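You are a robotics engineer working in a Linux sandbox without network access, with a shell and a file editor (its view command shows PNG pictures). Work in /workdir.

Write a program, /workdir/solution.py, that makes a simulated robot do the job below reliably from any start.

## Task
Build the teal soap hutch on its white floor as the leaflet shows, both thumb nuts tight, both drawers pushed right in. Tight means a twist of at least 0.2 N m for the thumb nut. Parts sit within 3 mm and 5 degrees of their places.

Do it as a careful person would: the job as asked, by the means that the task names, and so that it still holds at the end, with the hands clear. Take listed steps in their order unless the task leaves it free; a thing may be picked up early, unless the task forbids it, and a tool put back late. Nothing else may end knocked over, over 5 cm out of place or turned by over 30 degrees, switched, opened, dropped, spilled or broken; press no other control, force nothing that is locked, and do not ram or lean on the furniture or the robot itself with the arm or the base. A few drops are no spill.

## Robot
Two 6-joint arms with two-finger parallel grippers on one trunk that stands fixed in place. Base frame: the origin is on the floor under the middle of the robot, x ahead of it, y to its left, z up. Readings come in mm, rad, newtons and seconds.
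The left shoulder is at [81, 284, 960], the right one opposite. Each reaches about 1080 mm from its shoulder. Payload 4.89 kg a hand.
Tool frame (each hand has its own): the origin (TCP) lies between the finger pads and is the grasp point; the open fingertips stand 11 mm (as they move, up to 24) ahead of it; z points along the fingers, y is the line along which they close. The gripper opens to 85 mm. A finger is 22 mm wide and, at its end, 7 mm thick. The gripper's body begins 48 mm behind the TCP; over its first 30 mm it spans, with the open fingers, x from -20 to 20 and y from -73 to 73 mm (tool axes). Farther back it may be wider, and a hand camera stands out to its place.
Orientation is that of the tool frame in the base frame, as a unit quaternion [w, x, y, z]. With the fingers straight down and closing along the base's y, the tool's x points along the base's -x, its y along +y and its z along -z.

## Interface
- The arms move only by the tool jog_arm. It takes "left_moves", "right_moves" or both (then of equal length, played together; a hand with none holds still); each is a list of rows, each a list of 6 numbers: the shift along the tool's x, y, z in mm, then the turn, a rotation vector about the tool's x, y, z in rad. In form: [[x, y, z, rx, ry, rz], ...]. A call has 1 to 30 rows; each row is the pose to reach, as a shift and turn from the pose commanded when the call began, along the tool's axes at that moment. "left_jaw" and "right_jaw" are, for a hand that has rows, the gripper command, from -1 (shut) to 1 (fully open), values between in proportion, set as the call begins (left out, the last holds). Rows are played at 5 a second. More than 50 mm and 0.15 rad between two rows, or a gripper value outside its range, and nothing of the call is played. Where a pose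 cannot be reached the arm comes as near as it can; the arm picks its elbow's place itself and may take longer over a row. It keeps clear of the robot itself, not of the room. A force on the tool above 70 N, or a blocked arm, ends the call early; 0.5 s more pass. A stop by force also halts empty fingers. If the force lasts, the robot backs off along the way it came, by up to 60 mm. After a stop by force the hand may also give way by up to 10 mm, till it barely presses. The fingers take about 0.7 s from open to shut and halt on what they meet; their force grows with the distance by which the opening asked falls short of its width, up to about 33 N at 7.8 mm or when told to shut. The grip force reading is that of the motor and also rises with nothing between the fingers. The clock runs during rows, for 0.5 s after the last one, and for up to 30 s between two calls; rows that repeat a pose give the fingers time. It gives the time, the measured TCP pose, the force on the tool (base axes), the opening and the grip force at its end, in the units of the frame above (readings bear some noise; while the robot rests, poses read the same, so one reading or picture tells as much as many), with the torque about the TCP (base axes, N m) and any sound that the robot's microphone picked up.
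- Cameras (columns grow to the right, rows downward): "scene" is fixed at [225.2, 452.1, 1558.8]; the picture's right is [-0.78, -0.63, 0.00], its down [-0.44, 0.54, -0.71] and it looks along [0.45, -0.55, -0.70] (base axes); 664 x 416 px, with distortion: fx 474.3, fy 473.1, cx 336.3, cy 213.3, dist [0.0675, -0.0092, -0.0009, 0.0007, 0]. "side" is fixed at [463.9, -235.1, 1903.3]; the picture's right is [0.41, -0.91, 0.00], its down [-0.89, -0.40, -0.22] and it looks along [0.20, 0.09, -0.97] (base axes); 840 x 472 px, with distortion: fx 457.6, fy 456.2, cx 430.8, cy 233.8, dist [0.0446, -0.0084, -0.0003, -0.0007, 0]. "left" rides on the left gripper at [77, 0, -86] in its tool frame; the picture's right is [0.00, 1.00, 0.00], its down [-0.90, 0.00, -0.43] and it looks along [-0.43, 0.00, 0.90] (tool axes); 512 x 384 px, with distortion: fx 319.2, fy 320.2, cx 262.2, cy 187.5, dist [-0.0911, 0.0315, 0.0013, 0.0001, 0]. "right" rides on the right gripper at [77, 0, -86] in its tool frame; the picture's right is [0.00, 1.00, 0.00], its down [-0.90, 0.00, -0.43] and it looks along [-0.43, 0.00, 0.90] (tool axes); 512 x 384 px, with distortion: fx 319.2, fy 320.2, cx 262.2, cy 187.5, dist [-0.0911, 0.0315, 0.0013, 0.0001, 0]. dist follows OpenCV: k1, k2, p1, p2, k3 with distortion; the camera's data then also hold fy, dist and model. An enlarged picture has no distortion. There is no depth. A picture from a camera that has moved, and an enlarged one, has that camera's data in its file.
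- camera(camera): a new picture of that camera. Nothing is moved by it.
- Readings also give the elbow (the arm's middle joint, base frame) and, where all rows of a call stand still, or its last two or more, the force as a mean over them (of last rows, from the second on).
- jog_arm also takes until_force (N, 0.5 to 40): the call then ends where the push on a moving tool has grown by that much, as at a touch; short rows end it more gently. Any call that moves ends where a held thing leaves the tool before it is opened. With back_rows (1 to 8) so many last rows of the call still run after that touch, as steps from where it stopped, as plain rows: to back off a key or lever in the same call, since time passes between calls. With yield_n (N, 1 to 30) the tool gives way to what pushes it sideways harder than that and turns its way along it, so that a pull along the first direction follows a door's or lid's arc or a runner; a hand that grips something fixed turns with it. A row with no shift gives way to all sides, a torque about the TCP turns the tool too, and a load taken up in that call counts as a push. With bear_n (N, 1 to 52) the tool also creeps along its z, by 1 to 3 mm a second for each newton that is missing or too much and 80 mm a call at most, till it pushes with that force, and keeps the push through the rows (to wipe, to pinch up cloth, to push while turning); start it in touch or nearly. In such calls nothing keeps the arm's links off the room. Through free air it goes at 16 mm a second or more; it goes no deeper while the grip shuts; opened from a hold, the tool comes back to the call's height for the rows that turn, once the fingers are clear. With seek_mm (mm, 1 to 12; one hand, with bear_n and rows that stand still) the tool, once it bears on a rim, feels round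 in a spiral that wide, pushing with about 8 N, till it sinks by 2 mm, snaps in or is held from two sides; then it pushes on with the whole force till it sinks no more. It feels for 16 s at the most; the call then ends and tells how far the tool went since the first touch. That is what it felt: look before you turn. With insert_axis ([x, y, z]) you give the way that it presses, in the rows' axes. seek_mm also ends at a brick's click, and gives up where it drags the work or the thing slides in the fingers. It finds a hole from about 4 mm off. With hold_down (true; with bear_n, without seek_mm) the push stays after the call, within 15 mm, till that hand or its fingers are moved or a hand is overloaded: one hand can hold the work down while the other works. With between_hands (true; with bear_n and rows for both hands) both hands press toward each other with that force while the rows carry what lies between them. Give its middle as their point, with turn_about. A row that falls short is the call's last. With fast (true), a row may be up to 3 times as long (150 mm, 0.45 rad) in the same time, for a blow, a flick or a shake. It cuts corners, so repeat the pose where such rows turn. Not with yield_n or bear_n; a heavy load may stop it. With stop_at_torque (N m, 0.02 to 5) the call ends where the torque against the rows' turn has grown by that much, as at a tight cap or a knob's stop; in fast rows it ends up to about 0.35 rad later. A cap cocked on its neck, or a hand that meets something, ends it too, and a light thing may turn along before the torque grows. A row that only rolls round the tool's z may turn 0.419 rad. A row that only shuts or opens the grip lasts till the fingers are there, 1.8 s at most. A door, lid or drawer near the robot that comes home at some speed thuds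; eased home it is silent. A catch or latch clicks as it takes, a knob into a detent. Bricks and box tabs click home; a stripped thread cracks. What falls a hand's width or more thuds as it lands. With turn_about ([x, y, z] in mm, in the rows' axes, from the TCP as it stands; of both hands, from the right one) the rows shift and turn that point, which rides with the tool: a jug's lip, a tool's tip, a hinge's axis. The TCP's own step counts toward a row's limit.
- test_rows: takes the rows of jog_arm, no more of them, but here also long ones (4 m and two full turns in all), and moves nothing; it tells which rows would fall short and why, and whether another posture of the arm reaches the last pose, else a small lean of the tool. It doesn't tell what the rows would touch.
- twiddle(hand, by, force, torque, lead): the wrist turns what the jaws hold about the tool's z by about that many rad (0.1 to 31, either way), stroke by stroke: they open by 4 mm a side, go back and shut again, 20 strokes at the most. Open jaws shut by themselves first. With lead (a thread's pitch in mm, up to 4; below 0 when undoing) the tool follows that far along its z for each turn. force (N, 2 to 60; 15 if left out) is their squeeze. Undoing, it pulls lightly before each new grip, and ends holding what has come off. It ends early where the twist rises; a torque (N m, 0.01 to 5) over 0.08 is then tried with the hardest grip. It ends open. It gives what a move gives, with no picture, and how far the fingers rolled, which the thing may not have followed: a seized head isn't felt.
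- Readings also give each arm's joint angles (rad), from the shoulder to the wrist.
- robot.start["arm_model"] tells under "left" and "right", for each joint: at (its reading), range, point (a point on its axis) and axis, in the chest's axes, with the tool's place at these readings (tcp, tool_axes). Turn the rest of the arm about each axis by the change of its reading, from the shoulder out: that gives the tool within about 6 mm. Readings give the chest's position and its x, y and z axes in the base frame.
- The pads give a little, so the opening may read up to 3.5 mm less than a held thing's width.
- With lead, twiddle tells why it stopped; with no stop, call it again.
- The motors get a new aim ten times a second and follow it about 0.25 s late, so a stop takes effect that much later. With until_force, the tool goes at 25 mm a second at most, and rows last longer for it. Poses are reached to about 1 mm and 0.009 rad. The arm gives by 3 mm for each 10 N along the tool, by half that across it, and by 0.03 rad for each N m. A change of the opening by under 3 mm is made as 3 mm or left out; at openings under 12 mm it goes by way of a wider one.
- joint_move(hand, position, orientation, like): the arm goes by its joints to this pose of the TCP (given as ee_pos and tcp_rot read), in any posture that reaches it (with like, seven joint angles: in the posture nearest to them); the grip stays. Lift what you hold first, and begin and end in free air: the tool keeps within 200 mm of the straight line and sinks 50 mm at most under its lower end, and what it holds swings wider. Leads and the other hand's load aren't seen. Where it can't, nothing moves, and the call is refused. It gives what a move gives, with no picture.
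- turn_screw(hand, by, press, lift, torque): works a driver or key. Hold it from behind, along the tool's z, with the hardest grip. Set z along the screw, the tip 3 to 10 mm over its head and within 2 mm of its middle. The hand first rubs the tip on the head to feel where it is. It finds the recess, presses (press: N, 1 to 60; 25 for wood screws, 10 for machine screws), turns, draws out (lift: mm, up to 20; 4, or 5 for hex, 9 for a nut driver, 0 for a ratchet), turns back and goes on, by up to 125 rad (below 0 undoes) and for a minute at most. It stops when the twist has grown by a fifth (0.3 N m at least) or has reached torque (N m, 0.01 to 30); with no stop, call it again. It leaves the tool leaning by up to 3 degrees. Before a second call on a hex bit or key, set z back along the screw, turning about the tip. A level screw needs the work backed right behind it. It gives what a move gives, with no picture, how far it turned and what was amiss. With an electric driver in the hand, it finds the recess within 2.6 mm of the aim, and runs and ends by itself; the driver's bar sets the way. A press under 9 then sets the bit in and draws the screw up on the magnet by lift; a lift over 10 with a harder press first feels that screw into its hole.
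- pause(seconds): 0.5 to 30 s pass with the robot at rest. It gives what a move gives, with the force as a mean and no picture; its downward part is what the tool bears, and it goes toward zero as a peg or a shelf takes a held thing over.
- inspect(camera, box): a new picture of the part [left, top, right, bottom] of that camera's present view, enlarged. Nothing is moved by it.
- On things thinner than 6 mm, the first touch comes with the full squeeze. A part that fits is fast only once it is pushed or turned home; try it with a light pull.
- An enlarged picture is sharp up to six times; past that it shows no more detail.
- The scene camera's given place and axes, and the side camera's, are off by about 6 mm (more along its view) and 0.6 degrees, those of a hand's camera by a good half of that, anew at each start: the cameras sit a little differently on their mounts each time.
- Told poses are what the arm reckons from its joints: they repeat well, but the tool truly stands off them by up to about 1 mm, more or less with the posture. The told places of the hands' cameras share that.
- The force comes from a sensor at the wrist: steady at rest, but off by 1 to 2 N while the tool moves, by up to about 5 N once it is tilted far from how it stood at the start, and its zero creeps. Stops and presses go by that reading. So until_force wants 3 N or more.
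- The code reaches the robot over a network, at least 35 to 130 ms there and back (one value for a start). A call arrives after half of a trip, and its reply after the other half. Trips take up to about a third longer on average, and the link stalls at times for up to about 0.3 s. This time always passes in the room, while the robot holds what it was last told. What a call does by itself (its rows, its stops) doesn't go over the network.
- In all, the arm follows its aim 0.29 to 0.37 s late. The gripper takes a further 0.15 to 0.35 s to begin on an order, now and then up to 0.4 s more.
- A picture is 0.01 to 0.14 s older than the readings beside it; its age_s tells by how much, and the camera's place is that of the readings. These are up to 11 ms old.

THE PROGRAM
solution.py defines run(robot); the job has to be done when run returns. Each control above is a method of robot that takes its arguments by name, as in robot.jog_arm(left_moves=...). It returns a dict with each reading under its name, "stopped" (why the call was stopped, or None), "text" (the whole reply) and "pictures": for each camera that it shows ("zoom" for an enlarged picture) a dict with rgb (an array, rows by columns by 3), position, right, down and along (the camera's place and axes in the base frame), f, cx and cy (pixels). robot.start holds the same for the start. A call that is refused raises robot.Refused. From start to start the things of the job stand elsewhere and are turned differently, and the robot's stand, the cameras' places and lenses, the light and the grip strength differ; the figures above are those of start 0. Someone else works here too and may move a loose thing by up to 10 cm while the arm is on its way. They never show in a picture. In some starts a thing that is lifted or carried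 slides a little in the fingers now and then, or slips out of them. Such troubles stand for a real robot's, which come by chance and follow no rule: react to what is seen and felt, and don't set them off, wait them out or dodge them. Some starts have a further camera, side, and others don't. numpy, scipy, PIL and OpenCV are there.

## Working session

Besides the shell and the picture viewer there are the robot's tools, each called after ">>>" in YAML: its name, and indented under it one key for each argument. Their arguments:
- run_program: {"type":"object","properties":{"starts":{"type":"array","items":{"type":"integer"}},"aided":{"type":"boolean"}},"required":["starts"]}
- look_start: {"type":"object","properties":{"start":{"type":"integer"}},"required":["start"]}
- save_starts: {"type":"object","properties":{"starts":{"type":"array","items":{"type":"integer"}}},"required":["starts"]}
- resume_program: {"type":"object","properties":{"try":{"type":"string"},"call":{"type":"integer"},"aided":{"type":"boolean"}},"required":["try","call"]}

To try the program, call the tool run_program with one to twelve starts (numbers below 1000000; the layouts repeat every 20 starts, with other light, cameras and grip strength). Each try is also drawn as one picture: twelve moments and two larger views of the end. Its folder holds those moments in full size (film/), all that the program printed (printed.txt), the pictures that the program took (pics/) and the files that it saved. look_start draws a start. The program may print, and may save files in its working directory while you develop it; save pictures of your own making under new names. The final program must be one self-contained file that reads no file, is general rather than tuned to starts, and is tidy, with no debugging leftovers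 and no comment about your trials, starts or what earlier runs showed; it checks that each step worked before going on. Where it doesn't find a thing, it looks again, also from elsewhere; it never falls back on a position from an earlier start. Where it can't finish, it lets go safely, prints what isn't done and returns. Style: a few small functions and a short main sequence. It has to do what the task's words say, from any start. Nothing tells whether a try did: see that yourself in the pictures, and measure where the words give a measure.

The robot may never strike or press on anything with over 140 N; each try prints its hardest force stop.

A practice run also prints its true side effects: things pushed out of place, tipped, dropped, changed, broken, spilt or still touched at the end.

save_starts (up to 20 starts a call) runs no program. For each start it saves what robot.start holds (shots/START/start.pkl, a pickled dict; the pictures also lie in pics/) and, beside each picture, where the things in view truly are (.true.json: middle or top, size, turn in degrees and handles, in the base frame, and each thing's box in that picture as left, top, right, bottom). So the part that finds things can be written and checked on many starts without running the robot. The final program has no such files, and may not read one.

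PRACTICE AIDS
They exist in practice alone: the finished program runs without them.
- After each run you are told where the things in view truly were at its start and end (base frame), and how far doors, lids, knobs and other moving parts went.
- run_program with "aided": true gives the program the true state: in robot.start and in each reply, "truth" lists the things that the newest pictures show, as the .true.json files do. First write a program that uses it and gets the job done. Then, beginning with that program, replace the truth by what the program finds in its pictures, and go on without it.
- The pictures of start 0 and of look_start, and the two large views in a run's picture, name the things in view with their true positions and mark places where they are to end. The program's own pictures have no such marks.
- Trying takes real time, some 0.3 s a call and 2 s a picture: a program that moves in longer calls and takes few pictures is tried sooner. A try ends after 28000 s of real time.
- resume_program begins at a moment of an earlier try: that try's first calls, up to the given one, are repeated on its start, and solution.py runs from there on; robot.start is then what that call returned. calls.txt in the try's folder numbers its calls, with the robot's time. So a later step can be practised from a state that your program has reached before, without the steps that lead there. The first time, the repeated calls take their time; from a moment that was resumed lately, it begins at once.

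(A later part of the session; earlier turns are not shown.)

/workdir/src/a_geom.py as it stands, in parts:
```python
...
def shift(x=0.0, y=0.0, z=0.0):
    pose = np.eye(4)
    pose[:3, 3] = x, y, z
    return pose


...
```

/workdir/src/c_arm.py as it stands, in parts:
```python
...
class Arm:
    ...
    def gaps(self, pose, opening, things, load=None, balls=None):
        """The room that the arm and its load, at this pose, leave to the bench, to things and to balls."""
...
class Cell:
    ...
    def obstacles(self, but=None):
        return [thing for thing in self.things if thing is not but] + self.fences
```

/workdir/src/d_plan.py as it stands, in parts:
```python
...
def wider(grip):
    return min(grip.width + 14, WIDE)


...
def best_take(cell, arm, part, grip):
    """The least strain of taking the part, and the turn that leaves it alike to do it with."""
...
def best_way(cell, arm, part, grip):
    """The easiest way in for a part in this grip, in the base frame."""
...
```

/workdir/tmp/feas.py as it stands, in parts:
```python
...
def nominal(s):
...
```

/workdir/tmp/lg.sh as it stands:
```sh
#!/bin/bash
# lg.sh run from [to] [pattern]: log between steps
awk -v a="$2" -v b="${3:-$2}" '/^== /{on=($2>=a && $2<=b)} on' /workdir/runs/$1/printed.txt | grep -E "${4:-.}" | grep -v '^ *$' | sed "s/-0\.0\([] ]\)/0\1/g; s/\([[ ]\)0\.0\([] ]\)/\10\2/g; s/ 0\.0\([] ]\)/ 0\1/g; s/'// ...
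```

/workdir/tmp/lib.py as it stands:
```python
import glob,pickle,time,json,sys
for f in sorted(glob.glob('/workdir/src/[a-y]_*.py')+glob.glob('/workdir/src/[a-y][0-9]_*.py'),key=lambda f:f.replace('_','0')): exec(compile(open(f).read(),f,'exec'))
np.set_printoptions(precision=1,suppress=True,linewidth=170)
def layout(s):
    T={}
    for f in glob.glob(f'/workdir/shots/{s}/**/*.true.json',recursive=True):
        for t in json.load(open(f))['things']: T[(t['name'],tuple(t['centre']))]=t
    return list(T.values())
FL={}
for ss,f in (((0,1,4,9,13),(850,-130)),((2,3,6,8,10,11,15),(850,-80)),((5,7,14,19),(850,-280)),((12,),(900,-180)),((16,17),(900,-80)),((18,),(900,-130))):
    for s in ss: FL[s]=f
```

```bash
cd /workdir && W=190 tmp/lg.sh 019_start0 10 10 | tail -6;  W=190 tmp/lg.sh 019_start0 11 11 | head -32; ls runs/019_start0 | grep fit03 | tr '\n' ' '
```

```text
  #313 t716 r n19 [-4.1 -5.2 3.2 -69.2 -0.3 -88.7] {jaw: -0.04} -> [881.4 -267.1 968.9] F[1.6 0.1 0.1] T[0.04 0.21 0.20] o41.6 g0  
  #314 t720 r n19 [-5.4 2.9 4.2 69.2 0.3 88.7] {stop_at_torque: 0.3, jaw: -1.0} -> [881.5 -263.9 969.1] F[2.8 -2.0 -1.6] T[0.10 0.02 -0.05] o25.3 g33 stopped in row 14 (rigd): the torque gre
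  #315 t722 r n3 [0 0 0 0 0 0] {jaw: -0.04} -> [880.8 -263.3 969.8] F[0.8 -0.6 -0.6] T[0.13 0.06 0.10] o41.6 g0  
  #316 t724 r n9 [0 0 -40.0 0 0 0] {until_force: 5} -> [856.6 -266.7 1000.9] F[1.1 0.3 -0.7] T[0.03 0.11 0.03] o41.6 g0  
  fit#318 thumb nut 0.68 moved[1.9 0.9 1.0 0.1 0.1 0] anch [0.00 0.54 0.00 0.00 0.40 0.41 0.88] cams [1.48 0.34] [2.02 0.25]
  fit#318 thumb nut 0.71 moved[1.9 1.1 1.0 0.5 0.4 0.1] anch [0.00 0.55 0.00 0.00 0.40 0.46 0.88] cams [1.39 0.32] [2.07 0.27]
== 11 thumb nut from call 318
 plan thumb nut: left cost 6.7 pt [0 0 4] tilt 40 lean 0 2.0s
  #319 t732 l n22 [177.8 -113.1 552.5 -50.8 4.6 -55.2] {jaw: -0.04} -> [651.4 153.0 822.4] F[0.7 0.6 3.2] T[-0.04 0.36 -0.07] o41.1 g0  
  fit#320 thumb nut 0.11 moved[2.3 2.1 0.1 0 0 0] anch [] cams [0.01 0.00]
  #321 t736 l n13 [-187.4 177.9 -283.0 0 28.1 0] {jaw: 1.0} -> [613.5 329.6 1159.8] F[0.6 -0.3 1.3] T[0.04 0.11 0.00] o84.7 g0  
  #322 t738 r n10 [89.4 35.8 -275.1 2.9 26.5 6.3] {jaw: 1.0} -> [611.7 -260.2 1160.6] F[0.4 -0.9 -0.2] T[0.13 0.06 0.04] o85.0 g0  
  #325 t741 r n10 [-0.2 -299.9 -0.1 0.1 0.1 0] {jaw: 1.0} -> [611.9 -560.2 1160.6] F[-0.1 0.2 -0.1] T[-0.02 0.02 0.01] o85.0 g0  
  #326 t744 l n11 [0.1 -299.9 -0.4 0.1 0.1 0] {jaw: 1.0} -> [613.8 30.3 1159.1] F[-0.2 -0.1 1.2] T[0.02 -0.01 0.00] o84.7 g0  
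 cands thumb nut: 0.70@[685 69 740]40 0.70@[685 69 740]130 0.69@[685 69 740]95
 plan thumb nut: left cost 6.6 pt [0 0 4] tilt 40 lean 0 2.3s
  #329 t755 l n12 [38.4 5.5 336.2 -17.7 -26.9 -36.3] {jaw: -0.04} -> [645.6 36.2 822.1] F[-0.5 -0.9 3.2] T[-0.08 0.16 0.02] o41.1 g0  
  fit#330 thumb nut 0.60 moved[1.7 0.5 0.1 0 0.1 0] anch [] cams [0.01 0.00]
  #331 t756 l n1 [-1.5 0.4 22.7 0 0 0]  -> [656.9 46.4 806.1] F[-0.5 -0.3 3.0] T[-0.11 0.15 -0.02] o41.1 g0  
  #332 t758 l n10 [0 0 48.0 0 0 0] {until_force: 8} -> [680.7 66.5 769.7] F[-0.4 -0.8 2.9] T[-0.07 0.15 0.04] o41.1 g0  
  #333 t760 l n3 [0 0 0 0 0 0] {jaw: -1.0} -> [680.7 66.4 769.7] F[-0.4 -1.3 3.1] T[-0.01 0.14 0.08] o25.3 g33  
  #334 t761 l n3 [-19.3 0 -23.0 0 0 0]  -> [680.8 66.4 799.7] F[-0.3 -0.7 2.4] T[-0.05 0.11 0.01] o0.0 g18 stopped in row 3 (left: the held thing left the tool; the commanded p 
  #335 t766 l n18 [-212.3 -165.5 -98.4 16.1 -0.1 19.1]  -> [863.7 4.9 1011.3] F[0.6 0.1 3.5] T[-0.07 0.35 -0.03] o0.0 g18  
  #336 t770 r n15 [-143.3 46.8 -64.3 -36.5 -28.6 -66.6] {jaw: 1.0} -> [739.4 -512.6 1252.7] F[0.6 0.1 -1.2] T[0.18 0.05 0.12] o85.0 g0  
  fit#338 thumb nut 0.10 moved[0.2 0.2 0.9 0 0 0] anch [0.00 0.00 0.59 0.00 0.00 0.00 0.91 0.00] cams [2.13 0.28] [1.08 0.15]
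  fit#338 thumb nut 0.15 moved[-4.5 0.3 -1.7 0 0.6 0] anch [0.00 0.00 0.58 0.00 0.00 0.00 0.91 0.00] cams [2.13 0.26] [1.10 0.14]
  fit#338 thumb nut 0.16 moved[-0.9 0 1.2 0 -0.4 0] anch [0.00 0.00 0.58 0.00 0.00 0.00 0.90 0.00] cams [2.15 0.25] [1.09 0.15]
  #339 t772 l n5 [7.7 -4.3 31.2 0 0 0.1]  -> [878.4 3.8 982.6] F[0 0.4 3.7] T[-0.12 0.31 -0.04] o0.0 g18  
  fit#341 thumb nut 0.10 moved[-0.3 -0.8 -1.9 0 0 0] anch [0.00 0.00 0.88 0.00 0.00 0.00 0.86 0.00] cams [1.47 0.18] [2.20 0.31]
  fit#341 thumb nut 0.12 moved[-3.8 0.5 -1.6 0 -2.3 0] anch [0.00 0.00 0.61 0.00 0.00 0.00 0.92 0.00] cams [2.28 0.24] [2.25 0.32]
  fit#341 thumb nut 0.20 moved[-1.4 -0.1 -2.8 0 -2.0 0] anch [0.00 0.00 0.60 0.00 0.00 0.00 0.93 0.00] cams [2.24 0.24] [2.19 0.29]
  #342 t775 l n3 [-13.9 0.1 -11.8 0 2.0 0]  -> [881.3 4.9 1000.2] F[0 0.1 3.2] T[-0.04 0.25 -0.05] o0.0 g18  
  fit#344 thumb nut 0.07 moved[0.6 0.4 0.3 0 0 0] anch [0.00 0.00 0.62 0.00 0.00 0.00 0.92 0.00] cams [2.19 0.26] [2.18 0.27]
  fit#344 thumb nut 0.14 moved[5.8 0.4 -0.5 0 2.4 0] anch [0.00 0.00 0.62 0.00 0.00 0.00 0.92 0.00] cams [2.21 0.26] [2.18 0.27]
  fit#344 thumb nut 0.23 moved[11.4 -0.3 -3.5 0 0.5 0] anch [0.00 0.00 0.60 0.00 0.00 0.00 0.92 0.00] cams [2.16 0.29] [2.15 0.27]
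  #345 t777 l n3 [-1.9 0.4 -21.8 0 -0.5 0]  -> [869.3 2.5 1018.9] F[0.5 -0.3 2.9] T[-0.01 0.28 0.01] o0.0 g18  
  fit#347 thumb nut 0.04 moved[0.7 0.1 0.6 0 0 0] anch [0.00 0.00 0.60 0.00 0.00 0.00 0.92 0.00] cams [2.33 0.29] [2.01 0.24]
  fit#347 thumb nut 0.08 moved[0.6 -0.2 -8.3 0 -2.4 0] anch [0.00 0.00 0.61 0.00 0.00 0.00 0.94 0.00] cams [2.27 0.31] [2.02 0.25]
fit0318.jpg fit0320.jpg fit0330.jpg fit0338.jpg fit0341.jpg fit0344.jpg fit0347.jpg fit0350.jpg 
```

```bash
cd /workdir/tmp; cat > t1.py <<'E'
from feas import *
c,parts=nominal(0)
for p in parts[:12]: p.pose=c.floor.pose@p.home
p=parts[12]; a=c.arms[1]
for g in p.grips[1:14:3]:
    pose=p.pose@g.pose; H=c.floor.pose@p.home@shift(-55)@g.pose
    print(round(g.cost,1),a.gaps(pose,wider(g),c.obstacles()),round(best_take(c,a,p,g)[0],1),'|',a.gaps(H,wider(g),c.obstacles(p)),round(best_way(c,a,p,g).cost,1))
E
python t1.py; (ONLY="roof,shelf" python feas.py 1 2 3 4 5 6 7 8 9 10 & ONLY="roof,shelf" python feas.py 11 12 13 14 15 16 17 18 19; wait) | tr '\n' ' ' | sed 's/ \([0-9]* (\)/\n\1/g; s/  */ /g; s/ end -*[0-9]*//g' | sort -n
```

```text
0.2 [14.6  0.7] 1.7 | [32.6 32.7 46.  -3.  -1.5  6.  38.6] inf
0.1 [15.   6.6] 0.6 | [33.  33.2 57.4 23.  -1.5  9.2 35.3] inf
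0.6 [15.3  6.1] 0.8 | [ 33.3  32.8  66.5 110.   32.1  -3.2   5.   39.5] inf
0.0 [16.4  5.5] 0.7 | [ 34.4  34.3  53.3 139.   18.7  -0.7   9.7  35.3] inf
0.6 [15.3 -0.6] inf | [33.3 32.8 42.9 -6.8  2.7  2.2 41.2 50.3] inf
1 (850, -130) shelf: right cost 1.1 pt [ 0. 0. 13.] tilt 0 lean 0 spare 75/79 roll 5/-11 0.1s roof: right cost 4.8 pt [0. 0. 3.5] tilt 30 lean 0 spare 252/41 roll -91/-93 1.6s
2 (850, -80) shelf: right cost 6.2 pt [ 0. 0. 13.] tilt 0 lean 0 spare 77/27 roll 11/166 0.2s roof: right cost 7.0 pt [ 0. -30. 3.5] tilt 30 lean 0 spare 252/37 roll -94/-94 2.0s
3 (850, -80) shelf: right cost 1.2 pt [ 0. 0. 13.] tilt 10 lean 0 spare 127/102 roll 10/-15 0.1s roof: right cost 5.9 pt [ 0. -30. 3.5] tilt 30 lean 0 spare 255/37 roll -102/-94 1.7s
4 (850, -130) shelf: right cost 1.1 pt [ 0. 0. 13.] tilt 0 lean 0 spare 81/79 roll 13/-11 0.1s roof: right cost 4.8 pt [0. 0. 3.5] tilt 30 lean 0 spare 254/41 roll -100/-93 1.7s
5 (850, -280) shelf: right cost 1.2 pt [ 0. 0. 13.] tilt 10 lean 0 spare 103/163 roll 22/-0 0.1s roof: NONE
6 (850, -80) shelf: right cost 1.2 pt [ 0. 0. 13.] tilt 10 lean 0 spare 137/102 roll 5/-15 0.1s roof: NONE
7 (850, -280) shelf: right cost 1.2 pt [ 0. 0. 13.] tilt 10 lean 0 spare 94/163 roll 23/-0 0.1s roof: right cost 3.7 pt [0. 0. 3.5] tilt 20 lean 0 spare 264/49 roll 83/-84 1.7s
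8 (850, -80) shelf: right cost 1.2 pt [ 0. 0. 13.] tilt 10 lean 0 spare 113/102 roll 12/-15 0.1s roof: right cost 6.7 pt [ 0. -30. 3.5] tilt 30 lean 0 spare 253/37 roll -97/-94 2.0s
9 (850, -130) shelf: right cost 1.2 pt [ 0. 0. 13.] tilt 10 lean 0 spare 108/122 roll 11/-12 0.1s roof: NONE
10 (850, -80) shelf: right cost 1.2 pt [ 0. 0. 13.] tilt 10 lean 0 spare 126/102 roll 4/-15 0.1s roof: right cost 5.8 pt [ 0. -30. 3.5] tilt 30 lean 0 spare 254/37 roll -98/-94 2.1s 
11 (850, -80) shelf: right cost 1.2 pt [ 0. 0. 13.] tilt 10 lean 0 spare 121/102 roll 10/-15 0.1s roof: right cost 5.8 pt [ 0. -30. 3.5] tilt 30 lean 0 spare 253/37 roll -97/-94 2.0s
12 (900, -180) shelf: right cost 1.3 pt [ 0. 0. 13.] tilt 10 lean 0 spare 76/91 roll 15/-7 0.1s roof: NONE
13 (850, -130) shelf: right cost 1.1 pt [ 0. 0. 13.] tilt 0 lean 0 spare 82/79 roll 10/-11 0.1s roof: right cost 4.8 pt [0. 0. 3.5] tilt 30 lean 0 spare 252/41 roll -92/-93 1.8s
14 (850, -280) shelf: right cost 1.2 pt [ 0. 0. 13.] tilt 10 lean 0 spare 100/163 roll 19/-0 0.1s roof: NONE
15 (850, -80) shelf: right cost 1.2 pt [ 0. 0. 13.] tilt 10 lean 0 spare 94/102 roll 22/-15 0.1s roof: right cost 5.9 pt [ 0. -30. 3.5] tilt 30 lean 0 spare 252/37 roll -91/-94 1.9s
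16 (900, -80) shelf: right cost 1.6 pt [ 0. 0. 13.] tilt 30 lean 0 spare 98/128 roll 10/-14 0.1s roof: right cost 15.6 pt [ 0. -90. 3.5] tilt 40 lean 4 spare 192/24 roll -90/-87 1.9s
17 (900, -80) shelf: right cost 1.4 pt [ 0. 0. 13.] tilt 20 lean 0 spare 99/95 roll 9/-14 0.1s roof: right cost 19.2 pt [ 0. -90. 3.5] tilt 30 lean 4 spare 252/16 roll -92/-90 2.1s
18 (900, -130) shelf: NONE roof: right cost 15.2 pt [ 0. -90. 3.5] tilt 40 lean 4 spare 192/26 roll -94/-82 1.8s
19 (850, -280) shelf: right cost 1.2 pt [ 0. 0. 13.] tilt 10 lean 0 spare 103/163 roll 22/-0 0.1s roof: right cost 3.8 pt [0. 0. 3.5] tilt 20 lean 0 spare 271/48 roll -76/-84 1.2s
```

```bash
cd /workdir; ls; wc -l src/*.py
```

```text
build.py
pics
runs
shots
solution.py
src
start0
tmp
  171 src/a2_parts.py
  151 src/a_geom.py
   55 src/b2_search.py
  204 src/b_see.py
  218 src/c_arm.py
   53 src/d_plan.py
  105 src/e_find.py
  201 src/f_build.py
   91 src/zdev.py
 1249 total
```

```bash
cd /workdir; cat src/a_geom.py src/a2_parts.py
```

```text
"""Builds the soap hutch in the leaflet's order, guided by the two hand cameras.

Lengths are in mm and poses are 4 x 4 matrices in the base frame. A part's own axes are those
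that it has in the finished hutch: x to the back, y to the left, z up.
"""
import collections
import copy
import functools
import itertools

import cv2
import numpy as np
from scipy.spatial.distance import cdist
from scipy.spatial.transform import Rotation

X, Y, Z = np.eye(3)
SAME = np.eye(4)
BENCH = 740.0


class Trouble(Exception):
    """A step that did not work."""


# ---------------------------------------------------------------- poses

def shift(x=0.0, y=0.0, z=0.0):
    pose = np.eye(4)
    pose[:3, 3] = x, y, z
    return pose


def twist(step):
    """The pose that shifts by step[:3] and turns by the rotation vector step[3:]."""
    pose = shift(*step[:3])
    pose[:3, :3] = cv2.Rodrigues(np.array(step[3:], float))[0]
    return pose


def turn(axis, degrees):
    pose = np.eye(4)
    pose[:3, :3] = cv2.Rodrigues(axis * np.radians(degrees))[0]
    return pose


def turn_at(point, axis, degrees):
    return shift(*point) @ turn(axis, degrees) @ inv(shift(*point))


def fingers_down(yaw, tilt):
    """The tool with its fingers down, tilted forward about the line along which they close."""
    return turn(Z, yaw) @ turn(Y, 180 - tilt)


def inv(pose):
    return np.linalg.inv(pose)


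def step_between(a, b):
    """The shift and turn that lead from pose a to pose b, along the axes of a."""
    way = inv(a) @ b
    return np.r_[way[:3, 3], Rotation.from_matrix(way[:3, :3]).as_rotvec()]


def apart(a, b):
    """How far two poses lie apart, in mm and degrees."""
    step = step_between(a, b)
    return np.linalg.norm(step[:3]), np.degrees(np.linalg.norm(step[3:]))


def placed(pose, points):
    return np.asarray(points) @ pose[:3, :3].T + pose[:3, 3]


def unit(v):
    return v / np.maximum(np.linalg.norm(v, axis=-1, keepdims=True), 1e-9)


# ---------------------------------------------------------------- shapes

def loft(colour, outlines, axis, levels):
    """The faces and edges of a solid that has these outlines at rising levels along the axis 0, 1 or 2."""
    rings = np.array([np.insert(np.array(outline, float), axis, level, 1) for outline, level in zip(outlines, levels)])
    up = np.eye(3)[axis]
    if np.cross(rings[0], np.roll(rings[0], -1, 0)).sum(0) @ up < 0:
        rings = rings[:, ::-1]
    ahead = np.roll(rings, -1, 1)
    sides = unit(np.cross(ahead[:-1] - rings[:-1], rings[1:] - rings[:-1]))
    normals = np.concatenate([[sides[0] * 0 - up], sides, [sides[0] * 0 + up]])
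    faces, edges = [(rings[0], -up, colour, False), (rings[-1], up, colour, False)], []
    for k, i in np.ndindex(rings.shape[:2]):
        edges.append((rings[k, i], ahead[k, i], normals[k, i], normals[k + 1, i]))
        if k < len(sides):
            rounded = max(sides[k, i] @ sides[k, i - 1], sides[k, i] @ sides[k, (i + 1) % len(rings[k])]) > 0.8
            faces.append((np.array([rings[k, i], ahead[k, i], ahead[k + 1, i], rings[k + 1, i]]), sides[k, i], colour, rounded))
            edges.append((rings[k, i], rings[k + 1, i], sides[k, i - 1], sides[k, i]))
    return faces, edges


def prism(colour, outline, axis, low, high):
    return loft(colour, [outline] * 2, axis, sorted((low, high)))


def box(colour, xs, ys, zs):
    return prism(colour, [(xs[0], ys[0]), (xs[1], ys[0]), (xs[1], ys[1]), (xs[0], ys[1])], 2, *zs)


def arc(centre, radius, start, end, count):
    angles = np.radians(np.linspace(start, end, count))
    return list(np.c_[np.cos(angles), np.sin(angles)] * radius + centre)


def peg(colour, centre, width, axis, low, high):
    return prism(colour, arc(centre, width / 2, 0, 342, 20), axis, low, high)


def turned(colour, centre, widths, levels):
    return loft(colour, [arc(centre, width / 2, 0, 342, 20) for width in widths], 2, levels)


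def both(size):
    return -size / 2, size / 2


class Thing:
    """A rigid thing made of prisms, with its pose as last measured."""

    def __init__(self, name, solids, pose=None):
        self.name, self.pose = name, pose
        self.faces = [face for faces, _ in solids for face in faces]
        self.edges = np.array([edge for _, edges in solids for edge in edges])
        ends = [np.array(edges)[:, :2].reshape(-1, 3) for _, edges in solids]
        self.boxes = np.array([(corners.min(0), corners.max(0)) for corners in ends])
        self.dots = np.vstack([np.linspace(a, b, int(np.linalg.norm(b - a) / 12) + 2) for a, b, _, _ in self.edges])
        self.dots = self.dots[np.unique(np.round(self.dots / 3), axis=0, return_index=True)[1]]
        self.corners = np.array(list(itertools.product(*zip(self.dots.min(0), self.dots.max(0)))))

    def points(self):
        return placed(self.pose, self.dots)

    def distance(self, points):
        """How far each point lies outside the boxes round the solids."""
        local = placed(inv(self.pose), points)[:, None]
        out = np.maximum(self.boxes[:, 0] - local, local - self.boxes[:, 1])
        return (np.linalg.norm(np.maximum(out, 0), axis=2) + np.minimum(out.max(2), 0)).min(1)

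    def at(self, pose):
        """The same thing, thought of as lying elsewhere."""
        other = copy.copy(self)
        other.pose = pose
        return other


# ---------------------------------------------------------------- the parts

HOLES = [(x, y) for y in (-135, 135) for x in (40, -55)]
PEGS = (-54, -18, 18, 54)
FLOOR_TOP, CHEEK_HEIGHT, DOWEL_DEPTH = 18.0, 165.0, 13.0
LOOSE = 38.0  # the opening at which the back panel can swing upright between leaning fingers


def floor_shape():
    return [box("white", (-84.9, 85), both(300), (0, 18)), box("teal", (-85, -84.9), both(300), (0, 17.9)),
            box("wood", (-75, 65), both(8), (18, 29.5)),
            *(peg("dark", hole, 10.3, 2, 18, 18.05) for hole in HOLES)]


def dowel_shape(colour, y=0.0, z=0.0):
    return turned(colour, (0, y), (5.3, 8, 8, 5.3), z + np.array([0, 2.5, 32.5, 35]))


def strip_shape(dowels):
    return [box("wood", both(30), both(160), (0, 17.5)), *(peg("dark", (0, y), 10.3, 2, 17.5, 17.55) for y in PEGS),
            *(dowel_shape("pale", y, 5) for y in dowels)]


def cheek_shape(inward):
    low = [(-85, 0), (85, 0), (85, 100), (-54, 100), (-54, 86.7), (-66, 86.7), (-66, 100), *arc((-73, 88), 12, 90, 180, 5)]
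    high = [(85, 100), (85, 165), *arc((22, 145), 20, 90, 180, 6), *arc((-33, 135), 35, 0, -90, 8)]
    return [prism("teal", low, 1, *both(15)), prism("teal", high, 1, *both(15)), peg("steel", (35, 0), 5.7, 2, 165, 190),
            box("wood", (-74, 66), (7.5 * inward, 15.5 * inward), (52, 60)),
            box("wood", (70.5, 77.2), (1.5 * inward, 7.52 * inward), (1, 165.02))]


def shelf_shape():
    return [box("white", (-68, 77), both(253), (0, 8.6)), box("white", (-77, -68), both(253), (0, 19.4)),
            box("white", (-40, 77), both(9), (8.6, 41.4))]


def rod_shape():
    return [peg("steel", (0, 0), 9.5, 1, *both(289)), *(peg("steel", (0, 0), 15, 1, s * 144.5, s * 154) for s in (-1, 1))]


def roof_shape():
    return [box("teal", both(75), both(300), (0, 15)), box("teal", (28.5, 37.5), both(220), (15, 43)),
            *(peg("dark", (-12.5, y), 7.5, 2, 15, 15.05) for y in (-135, 135))]


def drawer_shape():
    return [box("teal", (-77, -68), both(121), (0, 49.3)), box("white", (71, 77), both(109), (0, 45)),
            *(box("white", (-68, 77), (s * 54.5, s * 60.5), (0, 45)) for s in (-1, 1)),
            box("white", (-68, 71), both(109), (0, 4)),
            peg("white", (0, 27), 9, 0, -88.5, -77), peg("white", (0, 27), 17, 0, -94, -88.5)]


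def fingertip(opening):
    """How far the fingertips stand ahead of the TCP."""
    return np.sqrt(57 ** 2 - (opening / 2 - 5) ** 2) - 32.6


def hand_shape(opening):
    gap, tip = opening / 2, fingertip(opening)
    finger = [(gap, tip), (gap + 7.5, tip), (gap + 7.5, tip - 8), (gap + 14, tip - 8), (gap + 14, tip - 42), (gap, tip - 42)]
    links = [(gap, tip - 43), (gap + 14, tip - 36), (gap + 32, tip - 42), (62 + 0.12 * opening, -62 - 0.3 * opening),
             (45, -100), (0, -100), (0, -47), (0.7 * gap, -47)]
    return [*(prism("dark", np.array(part) * [side, 1], 0, *both(width))
              for part, width in ((finger, 22), (links, 36)) for side in (-1, 1)),
            box("dark", (58, 95), both(28), (-116, -80)), box("dark", (-54, -30), both(28), (-116, -80)),
            prism("dark", arc((0, 0), 39, 0, 315, 8), 2, -200, -100)]


# A grip is the tool's pose, seen from the part. A way holds the part's poses, seen from its home:
# first those while it is held, then those that the hand goes on to as if it still held it.
Grip = collections.namedtuple("Grip", "cost pose width point")
Way = collections.namedtuple("Way", "cost held after", defaults=[()])


def pinches(points, yaw, width, tilts, cost=0.0):
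    """Grips whose fingertips cross one of the points, the first being the best; yaw 0 closes along y."""
    return [Grip(cost + 0.3 * k + (tilt / 40) ** 2, shift(*point) @ fingers_down(yaw + flip, tilt)
                 @ shift(-np.clip(0.3 * tilt, -11, 11), 0, -fingertip(width)), width, np.array(point, float))
            for k, point in enumerate(points) for flip in (0, 180) for tilt in tilts]


def spins(axis, step):
    return [turn(axis, angle) for angle in range(0, 360, step)]


class Part(Thing):
    """A thing to build in.

    home is its place, seen from the floor. rise lifts it out of where it lies. alike are the turns
    that leave it looking the same. ways gives the ways in for a grip.
    """

    def __init__(self, name, solids, home, grips, rise, ways, alike=(SAME,)):
        super().__init__(name, solids)
        self.home, self.grips, self.rise, self.ways, self.alike = shift(*home), grips, rise, ways, alike


def from_above(height):
    return lambda grip: [Way(0, [shift(z=height), shift(z=height - 12), SAME])]


def from_front(start, height, end):
    return lambda grip: [Way(0, [*(shift(-x, 0, height) for x in (start, start - 16, end + 10, end)), shift(-end)])]


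def panel_ways(grip):
    """The arms are too short to hold the panel upright over its grooves. It is set into their mouths
    leaning, drawn against their front walls, and then pushed upright by the loosened fingers."""
    steps = [shift(x, 0, CHEEK_HEIGHT + z) for x, z in ((2, 8), (2, -1.5), (-1, -3.5), (0, -3))]
    return [Way(lean / 3, [step @ turn_at(-3 * X, Y, -lean) for step in steps[:3]],
                [steps[3] @ turn_at(grip.point, Y, -lean - 15) @ shift((LOOSE - grip.width) / 2)]) for lean in range(9, 28, 3)]


def roof_ways(grip):
    """The holes have play enough for the roof to lean a little."""
    return [Way(lean / 2, [shift(z=z) @ turn_at((-37.5, 0, 0), Y, -lean) for z in (31, 19, 0)]) for lean in (0, 2, 4)]


def nut_ways(grip):
    """The hand screws the nut down in strokes, the longer the better."""
    return [Way(120 / half, [shift(z=z) @ turn(Z, half) for z in (16, 7)], [turn(Z, half * k) for k in (1, 0.5, 0, -0.5, -1)])
            for half in (30, 45, 60)]


def dowel(hole):
    return Part("dowel", [dowel_shape("wood")], (*hole, FLOOR_TOP - DOWEL_DEPTH),
                pinches([(0, 0, 17)], 0, 8, range(-40, 41, 10))[:9], 30, from_above(DOWEL_DEPTH + 6), spins(Z, 15))


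def cheek(name, side):
    return Part(name, cheek_shape(-side), (0, 135 * side, FLOOR_TOP),
                pinches([(14, 0, 126), (-15, 0, 74), (-32, 0, 68)], 0, 15, range(-60, 61, 10)), 45,
                from_above(35 - DOWEL_DEPTH + 6))


def panel():
    return Part("back panel", [box("white", both(6), both(265), (0, 162.5))], (73.8, 0, FLOOR_TOP),
                [grip for y in range(-60, 61, 20) for grip in pinches([(0, y, 126), (0, y, 136)], 90, 6, range(-70, 71, 10), (y / 30) ** 2)],
                45, panel_ways, spins(Z, 180))


def shelf():
    return Part("shelf", shelf_shape(), (-7, 0, FLOOR_TOP + 60),
                pinches([(x, 0, 13) for x in (0, 15, -15, 30, -25)], 0, 9, range(-30, 31, 10)), 30, from_front(163, 4, 0))


def rod():
    return Part("rod", rod_shape(), (-60, 0, FLOOR_TOP + 91.5),
                [grip for y in (0, -30, 30) for grip in pinches([(0, y, -9)], 90, 9.5, range(-40, 41, 10), abs(y) / 30)], 30,
                lambda grip: [Way(roll / 40, [shift(z=z) @ turn(Y, -roll) for z in (20, 0)]) for roll in (0, 15, 30, 45)],
                spins(Z, 180))


def roof():
    tilts = range(-50, 51, 10)
    return Part("roof", roof_shape(), (47.5, 0, FLOOR_TOP + CHEEK_HEIGHT),
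                [grip for y in range(-90, 91, 30) for grip in pinches([(33, y, 19)], 90, 9, tilts, (y / 40) ** 2)
                 + pinches([(0, y, 3.5)], 90, 75, tilts, 1 + (y / 40) ** 2)], 30, roof_ways)


def nut(side):
    return Part("thumb nut", [peg("bronze", (0, 0), 27, 2, 0, 15), peg("brass", (0, 0), 27, 2, 15, 16)],
                (35, 135 * side, FLOOR_TOP + CHEEK_HEIGHT + 15),
                pinches([(0, 0, 4)], 0, 27, range(-40, 41, 10))[:9], 30, nut_ways, spins(Z, 15))


def drawer(side):
    return Part("drawer", drawer_shape(), (-7, 65.75 * side, FLOOR_TOP),
                pinches([(-72.5, y, 16) for y in (25, -25)], 90, 9, range(-30, 31, 10)), 30, from_front(163, 3, 55))
```

```bash
cd /workdir; cat src/b_see.py src/b2_search.py
```

```text
# ---------------------------------------------------------------- fitting shapes to pictures

LAB = {"bench": (42, 10, 16), "white": (72, 1, 4), "teal": (55, -30, -3), "wood": (50, 14, 30),
       "pale": (62, 10, 28), "brass": (55, 3, 48), "bronze": (28, 8, 28), "steel": (42, 0, 2), "dark": (12, 2, 3)}
BEVEL = 0.6  # the radius to which the parts' edges are rounded


class Picture:
    """An undistorted picture; its pose has the columns right, down, along and position."""

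    def __init__(self, data, mount):
        self.f, self.centre = data["f"], np.array([data["cx"], data["cy"]])
        self.pose = shift(*data["position"])
        axes = np.array([data["right"], data["down"], data["along"]]).T
        self.pose[:3, :3] = Rotation.from_matrix(axes).as_matrix()
        self.pose = self.pose @ mount
        rgb = cv2.GaussianBlur(data["rgb"].astype(np.float32) / 255, (0, 0), 0.7)
        self.lab = cv2.cvtColor(rgb, cv2.COLOR_RGB2Lab)
        self.size = np.array(self.lab.shape[1::-1])
        self.hands = []

    def project(self, points):
        """Pixels and depths of points of the base frame."""
        local = placed(inv(self.pose), points)
        return local[..., :2] / np.maximum(local[..., 2:], 1) * self.f + self.centre, local[..., 2]


def render(picture, things):
    """The nearness (one over depth), look and colour that each pixel ought to have."""
    near = np.zeros(picture.size[::-1], np.float32)
    index = np.zeros(near.shape, np.int32)
    looks, colours = [hash(("bench", 0, 0, 2))], [LAB["bench"]]
    for thing in things + picture.hands:
        view = inv(picture.pose) @ thing.pose
        for corners, normal, colour, rounded in thing.faces:
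            local, facing = placed(view, corners), view[:3, :3] @ normal
            if facing @ local[0] >= 0 or local[:, 2].min() < 8:
                continue
            pixels = local[:, :2] / local[:, 2:] * picture.f + picture.centre
            low = np.maximum(pixels.min(0).astype(int), 0)
            high = np.minimum(pixels.max(0).astype(int) + 2, picture.size)
            if (high <= low).any():
                continue
            inside = np.zeros((high - low)[::-1], np.uint8)
            cv2.fillPoly(inside, [np.round((pixels - low) * 16).astype(np.int32)], 1, shift=4)
            u, v = ((np.arange(low[k], high[k]) - picture.centre[k]) / picture.f for k in (0, 1))
            nearness = (facing[0] * u + facing[1] * v[:, None] + facing[2]) / (facing @ local[0])
            nearness = nearness.clip(1 / local[:, 2].max(), 1 / local[:, 2].min())
            window = np.s_[low[1]:high[1], low[0]:high[0]]
            front = (inside > 0) & (nearness > near[window])
            near[window][front], index[window][front] = nearness[front], len(looks)
            way = () if rounded else np.round(2 * thing.pose[:3, :3] @ normal).astype(int).tolist()
            looks.append(hash((colour, *way)))
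            colours.append(LAB[colour])
    return cv2.erode(near, np.ones((3, 3))), np.array(looks)[index], np.array(colours, np.float32)[index]


def outline(picture, thing, rendering):
    """Points on the edges of a thing that the picture ought to show.

    Gives the points, their pixels, the direction across the edge, the colour step to expect
    in that direction, and whether the edge stands apart from others.
    """
    a, b = placed(thing.pose, thing.edges[:, 0]), placed(thing.pose, thing.edges[:, 1])
    normals = thing.edges[:, 2:] @ thing.pose[:3, :3].T
    front = np.einsum("eki,ei->ek", normals, picture.pose[:3, 3] - a) > 0
    sharp = (normals[:, 0] * normals[:, 1]).sum(1) < 0.8
    corner = normals.sum(1)
    rim = unit(np.cross(b - a, a - picture.pose[:3, 3]))
    rim = np.where(front.all(1)[:, None], unit(corner), rim * np.sign((rim * corner).sum(1))[:, None])
    a, b = (end + BEVEL * sharp[:, None] * (rim - corner) for end in (a, b))
    (from_pixel, from_depth), (to_pixel, to_depth) = picture.project(a), picture.project(b)
    shown = ((front.sum(1) == 1) | (front.all(1) & sharp)) & (np.minimum(from_depth, to_depth) > 20)
    counts = np.ceil(np.linalg.norm(to_pixel - from_pixel, axis=1) / 4).clip(1, 300).astype(int) * shown
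    edge = np.repeat(np.arange(len(a)), counts)
    along = (np.arange(len(edge)) - (np.cumsum(counts) - counts)[edge] + 0.5) / counts[edge]
    points = a[edge] + along[:, None] * (b - a)[edge]
    pixels, depth = picture.project(points)
    across = unit(to_pixel - from_pixel)[edge, ::-1] * [1, -1]
    near, look, colour = rendering

    def beside(image, offset):
        u, v = np.round(pixels + offset * across).clip(0, picture.size - 1).astype(int).T
        return image[v, u]

    keep = ((pixels > 5) & (pixels < picture.size - 6)).all(1) & (beside(near, 0) * (depth - 2) < 1)
    keep &= beside(look, -1.6) != beside(look, 1.6)
    alone = (beside(look, -4) == beside(look, -1.6)) & (beside(look, 4) == beside(look, 1.6))
    step = beside(colour, 1.6) - beside(colour, -1.6)
    return points[keep], pixels[keep], across[keep], step[keep], alone[keep]


def contrast(picture, pixels, across, step, reach):
    """How strong an edge of the expected sense is at each pixel from -reach to reach across."""
    line = pixels[:, None] + np.arange(-reach - 1, reach + 2)[:, None] * across[:, None]
    aside = 1.2 * across[:, None, ::-1] * [1, -1]
    lab = sum(cv2.remap(picture.lab, (line + k * aside).astype(np.float32), None, cv2.INTER_LINEAR,
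                        borderMode=cv2.BORDER_REPLICATE) for k in (-1, 0, 1)) / 3
    slope = (lab[:, 2:] - lab[:, :-2]) / 2
    sense = np.einsum("npi,ni->np", unit(slope), unit(step * [0.5, 1, 1]))
    return np.linalg.norm(slope, axis=2) * np.where(step.any(1)[:, None], (1 + 2 * sense).clip(0, 1), 1)


def leverage(picture, points, across, pose):
    """How far each point moves across its edge, in pixels, for a small step of pose."""
    local = placed(inv(picture.pose), points)
    inward = -(across * local[:, :2]).sum(1) / local[:, 2]
    pull = np.c_[across, inward] * picture.f / local[:, 2:] @ picture.pose[:3, :3].T @ pose[:3, :3]
    return np.c_[pull, np.cross(placed(inv(pose), points), pull)]


def best_step(strength, rows, spread, expected):
    """The step, within about its spread, that lays the most points on edges."""
    if len(rows) < 10:
        return np.zeros(6)
    strength = cv2.GaussianBlur((strength / (strength + 3)).astype(np.float32), (7, 1), 1.2)
    strength[:, [0, -1]] = strength.mean()
    reach, random = strength.shape[1] // 2, np.random.default_rng(0)
    best, some = np.zeros((1, 6)), np.arange(len(rows))[::len(rows) // 400 + 1]
    for scale in (1.0, 0.4, 0.2, 0.1):
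        steps = np.r_[best, best[random.integers(len(best), size=2000)] + random.normal(size=(2000, 6)) * spread * scale]
        at = np.round(steps @ rows[some].T + expected[some] + reach).astype(int).clip(0, 2 * reach)
        score = strength[some, at].mean(1) - 0.003 * ((steps / spread) ** 2).sum(1)
        best = steps[np.argsort(-score)[:20]]
    return best[0]


def nearest_peaks(strength, expected, width):
    """For each point the offset of the edge near the expected one, and how much it counts."""
    before, here, after = strength[:, :-2], strength[:, 1:-1], strength[:, 2:]
    offset = np.arange(here.shape[1]) - here.shape[1] // 2
    offset = offset + (0.5 * (before - after) / np.minimum(before + after - 2 * here, -1e-6)).clip(-1, 1)
    peak = (here >= before) & (here > after)
    weight = peak * here ** 2 / (here ** 2 + 2) * np.exp(-0.5 * ((offset - expected[:, None]) / width) ** 2)
    pick = np.arange(len(weight)), weight.argmax(1)
    return offset[pick], weight[pick]


def edge_samples(pictures, scene, things, movers, reach):
    """For each point on the things' outlines: how the movers and the mount shift it, the contrast
    across it, how far to trust it, and the numbers of its thing and its picture."""
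    samples = []
    for picture in pictures:
        rendering = render(picture, things + [thing for thing in scene if thing not in things])
        for k, thing in enumerate(things):
            points, pixels, across, step, alone = outline(picture, thing, rendering)
            if len(points):
                rows = np.zeros((len(points), len(movers) + 1, 6))
                rows[:, -1] = rows[:, movers.index(picture)] = -leverage(picture, points, across, picture.pose)
                if thing in movers:
                    rows[:, k] = leverage(picture, points, across, thing.pose)
                samples.append((rows.reshape(len(points), -1), contrast(picture, pixels, across, step, reach),
                                np.where(alone, 0.3, 0.04), np.full(len(points), k), np.full(len(points), movers.index(picture))))
    return [np.concatenate(column) for column in zip(*samples)]


def fit(pictures, scene, spreads, anchors=(), wobble=(1e-3, 1e-6), mount=(1e-3, 1e-6), sweep=30):
    """Moves things, each by about its spread at most, till their edges lie on those in the pictures.

    Anchors are things that stay. Each picture may be off by wobble (mm, rad), and all of them
    together by mount. Edges are sought within sweep pixels. Gives the share of its edges that each thing was found to have, and the
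    correction of the mount.
    """
    things, movers = [*spreads, *anchors], [*spreads, *pictures]
    spread = np.concatenate([*spreads.values(), *[np.repeat(wobble, 3)] * len(pictures), np.repeat(mount, 3)])
    moved = np.zeros(len(spread))
    for reach, widths in ((sweep, (3, 2, 1.5)), (8, (2.5, 1.5, 1, 1)), (4, (1.2, 1, 0.8, 0.8))):
        samples = edge_samples(pictures, scene, things, movers, reach)
        if not samples:
            return dict.fromkeys(things, 0.0), SAME
        rows, strength, trust, owner, source = samples
        expected = np.zeros(len(rows))
        for k in reversed(range(len(movers) if reach > 10 else 0)):
            block, mine = np.s_[6 * k:6 * k + 6], (owner == k) & (k < len(spreads))
            mine |= (source == k) & ((owner >= len(spreads)) | (mount[0] > 1))
            room = spread[block] + spread[-6:] * (k >= len(spreads))
            expected += rows[:, block] @ best_step(strength[mine], rows[mine, block], room, expected[mine])
        for width in widths:
            offset, weight = nearest_peaks(strength, expected, width)
            weighted = rows.T * (weight * trust)
            step = np.linalg.solve(weighted @ rows + np.diag(spread ** -2.0), weighted @ offset - moved / spread ** 2)
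            expected = rows @ step
        moved += step
        for k, mover in enumerate(movers):
            mover.pose = mover.pose @ twist(step[6 * k:6 * k + 6] + step[-6:] * (mover in pictures))
    found = {thing: (weight[owner == k] > 0.2).sum() / ((owner == k).sum() + 5) for k, thing in enumerate(things)}
    return found, twist(moved[-6:])


def hue(lab):
    """Which of a few plain colours each pixel is nearest to, however brightly it is lit."""
    plain = np.array([LAB[colour] for colour in ("bench", "white", "teal", "brass")], float)
    return cdist(*(c[:, 1:] / (c[:, :1] + 16) for c in (lab, plain))).argmin(1)


def colour_share(pictures, thing, scene):
    """The share of a thing's pixels that have the colour they ought to."""
    others, right = [t for t in scene if t is not thing], []
    for picture in pictures:
        near, _, colour = render(picture, others + [thing])
        mine = near > render(picture, others)[0]
        right += list(hue(picture.lab[mine]) == hue(colour[mine]))
    return sum(right) / (len(right) + 5)

# ---------------------------------------------------------------- searching the bench

CELL = 4.0
AREA_LOW, AREA_CELLS = np.array([440.0, -1020.0]), np.array([200, 430])


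class Survey:
    """The colour slopes that several pictures agree on, in level planes over the bench."""

    def __init__(self, pictures):
        self.pictures, self.planes = pictures, {}
        self.sources = [np.dstack([cv2.GaussianBlur(p.lab, (0, 0), p.f / 330) * np.float32([0.5, 1, 1]),
                                   render(p, [])[0] == 0]).astype(np.float32) for p in pictures]

    def plane(self, height):
        level = round(height / 5)
        if level not in self.planes:
            xs, ys = np.meshgrid(*(AREA_LOW[k] + CELL * np.arange(AREA_CELLS[k]) for k in (0, 1)), indexing="ij")
            total, count = 0, 0
            for picture, source in zip(self.pictures, self.sources):
                pixels, _ = picture.project(np.dstack([xs, ys, np.full_like(xs, 5 * level)]))
                flat = cv2.remap(source, pixels.astype(np.float32), None, cv2.INTER_LINEAR)
                seen = cv2.erode(flat[..., 3], np.ones((5, 5))) > 0.99
                slope = np.dstack(np.gradient(flat[..., :3], axis=(0, 1))).transpose(2, 0, 1)
                total, count = total + seen * slope / (np.linalg.norm(slope, axis=0) + 3), count + seen
            self.planes[level] = np.float32(total / (count + 0.3))
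        return self.planes[level]

    def match(self, thing, pose):
        """For every cell of the bench, how well the thing would fit there, lying as in pose."""
        eye = shift(-300, 0, pose[2, 3] + 470) @ turn(Y, 147) @ turn(Z, -90)
        model = Picture(dict(f=400, cx=160, cy=160, rgb=np.zeros((320, 320, 3)), position=eye[:3, 3],
                             right=eye[:3, 0], down=eye[:3, 1], along=eye[:3, 2]), SAME)
        ghost = thing.at(pose)
        points, _, across, step, _ = outline(model, ghost, render(model, [ghost]))
        way = unit(leverage(model, points, across, SAME)[:, :2])
        weights = np.float32(way[:, :, None] * unit(step * [0.5, 1, 1])[:, None]).reshape(-1, 6)
        chosen = np.flatnonzero(step.any(1))
        chosen, inner = chosen[::len(chosen) // 90 + 1], AREA_CELLS - 90
        score = np.zeros(inner, np.float32)
        for k in chosen:
            i, j = np.round(points[k, :2] / CELL).astype(int).clip(-45, 45) + 45
            score += np.einsum("c,cij->ij", weights[k], self.plane(points[k, 2])[:, i:i + inner[0], j:j + inner[1]])
        return score / max(len(chosen), 1)

    def guesses(self, thing, lies, count):
        """The likeliest poses of a thing, out of all places and the given ways to lie."""
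        scores, found = np.array([self.match(thing, lie) for lie in lies]), []
        for _ in range(count):
            k, i, j = np.unravel_index(scores.argmax(), scores.shape)
            found.append(shift(*(AREA_LOW + CELL * (np.array([i, j]) + 45))) @ lies[k])
            alike = [np.linalg.norm(step_between(lies[k], lie)[3:]) < 0.6 for lie in lies]
            scores[alike, max(i - 5, 0):i + 6, max(j - 5, 0):j + 7] = -1
        return found
```

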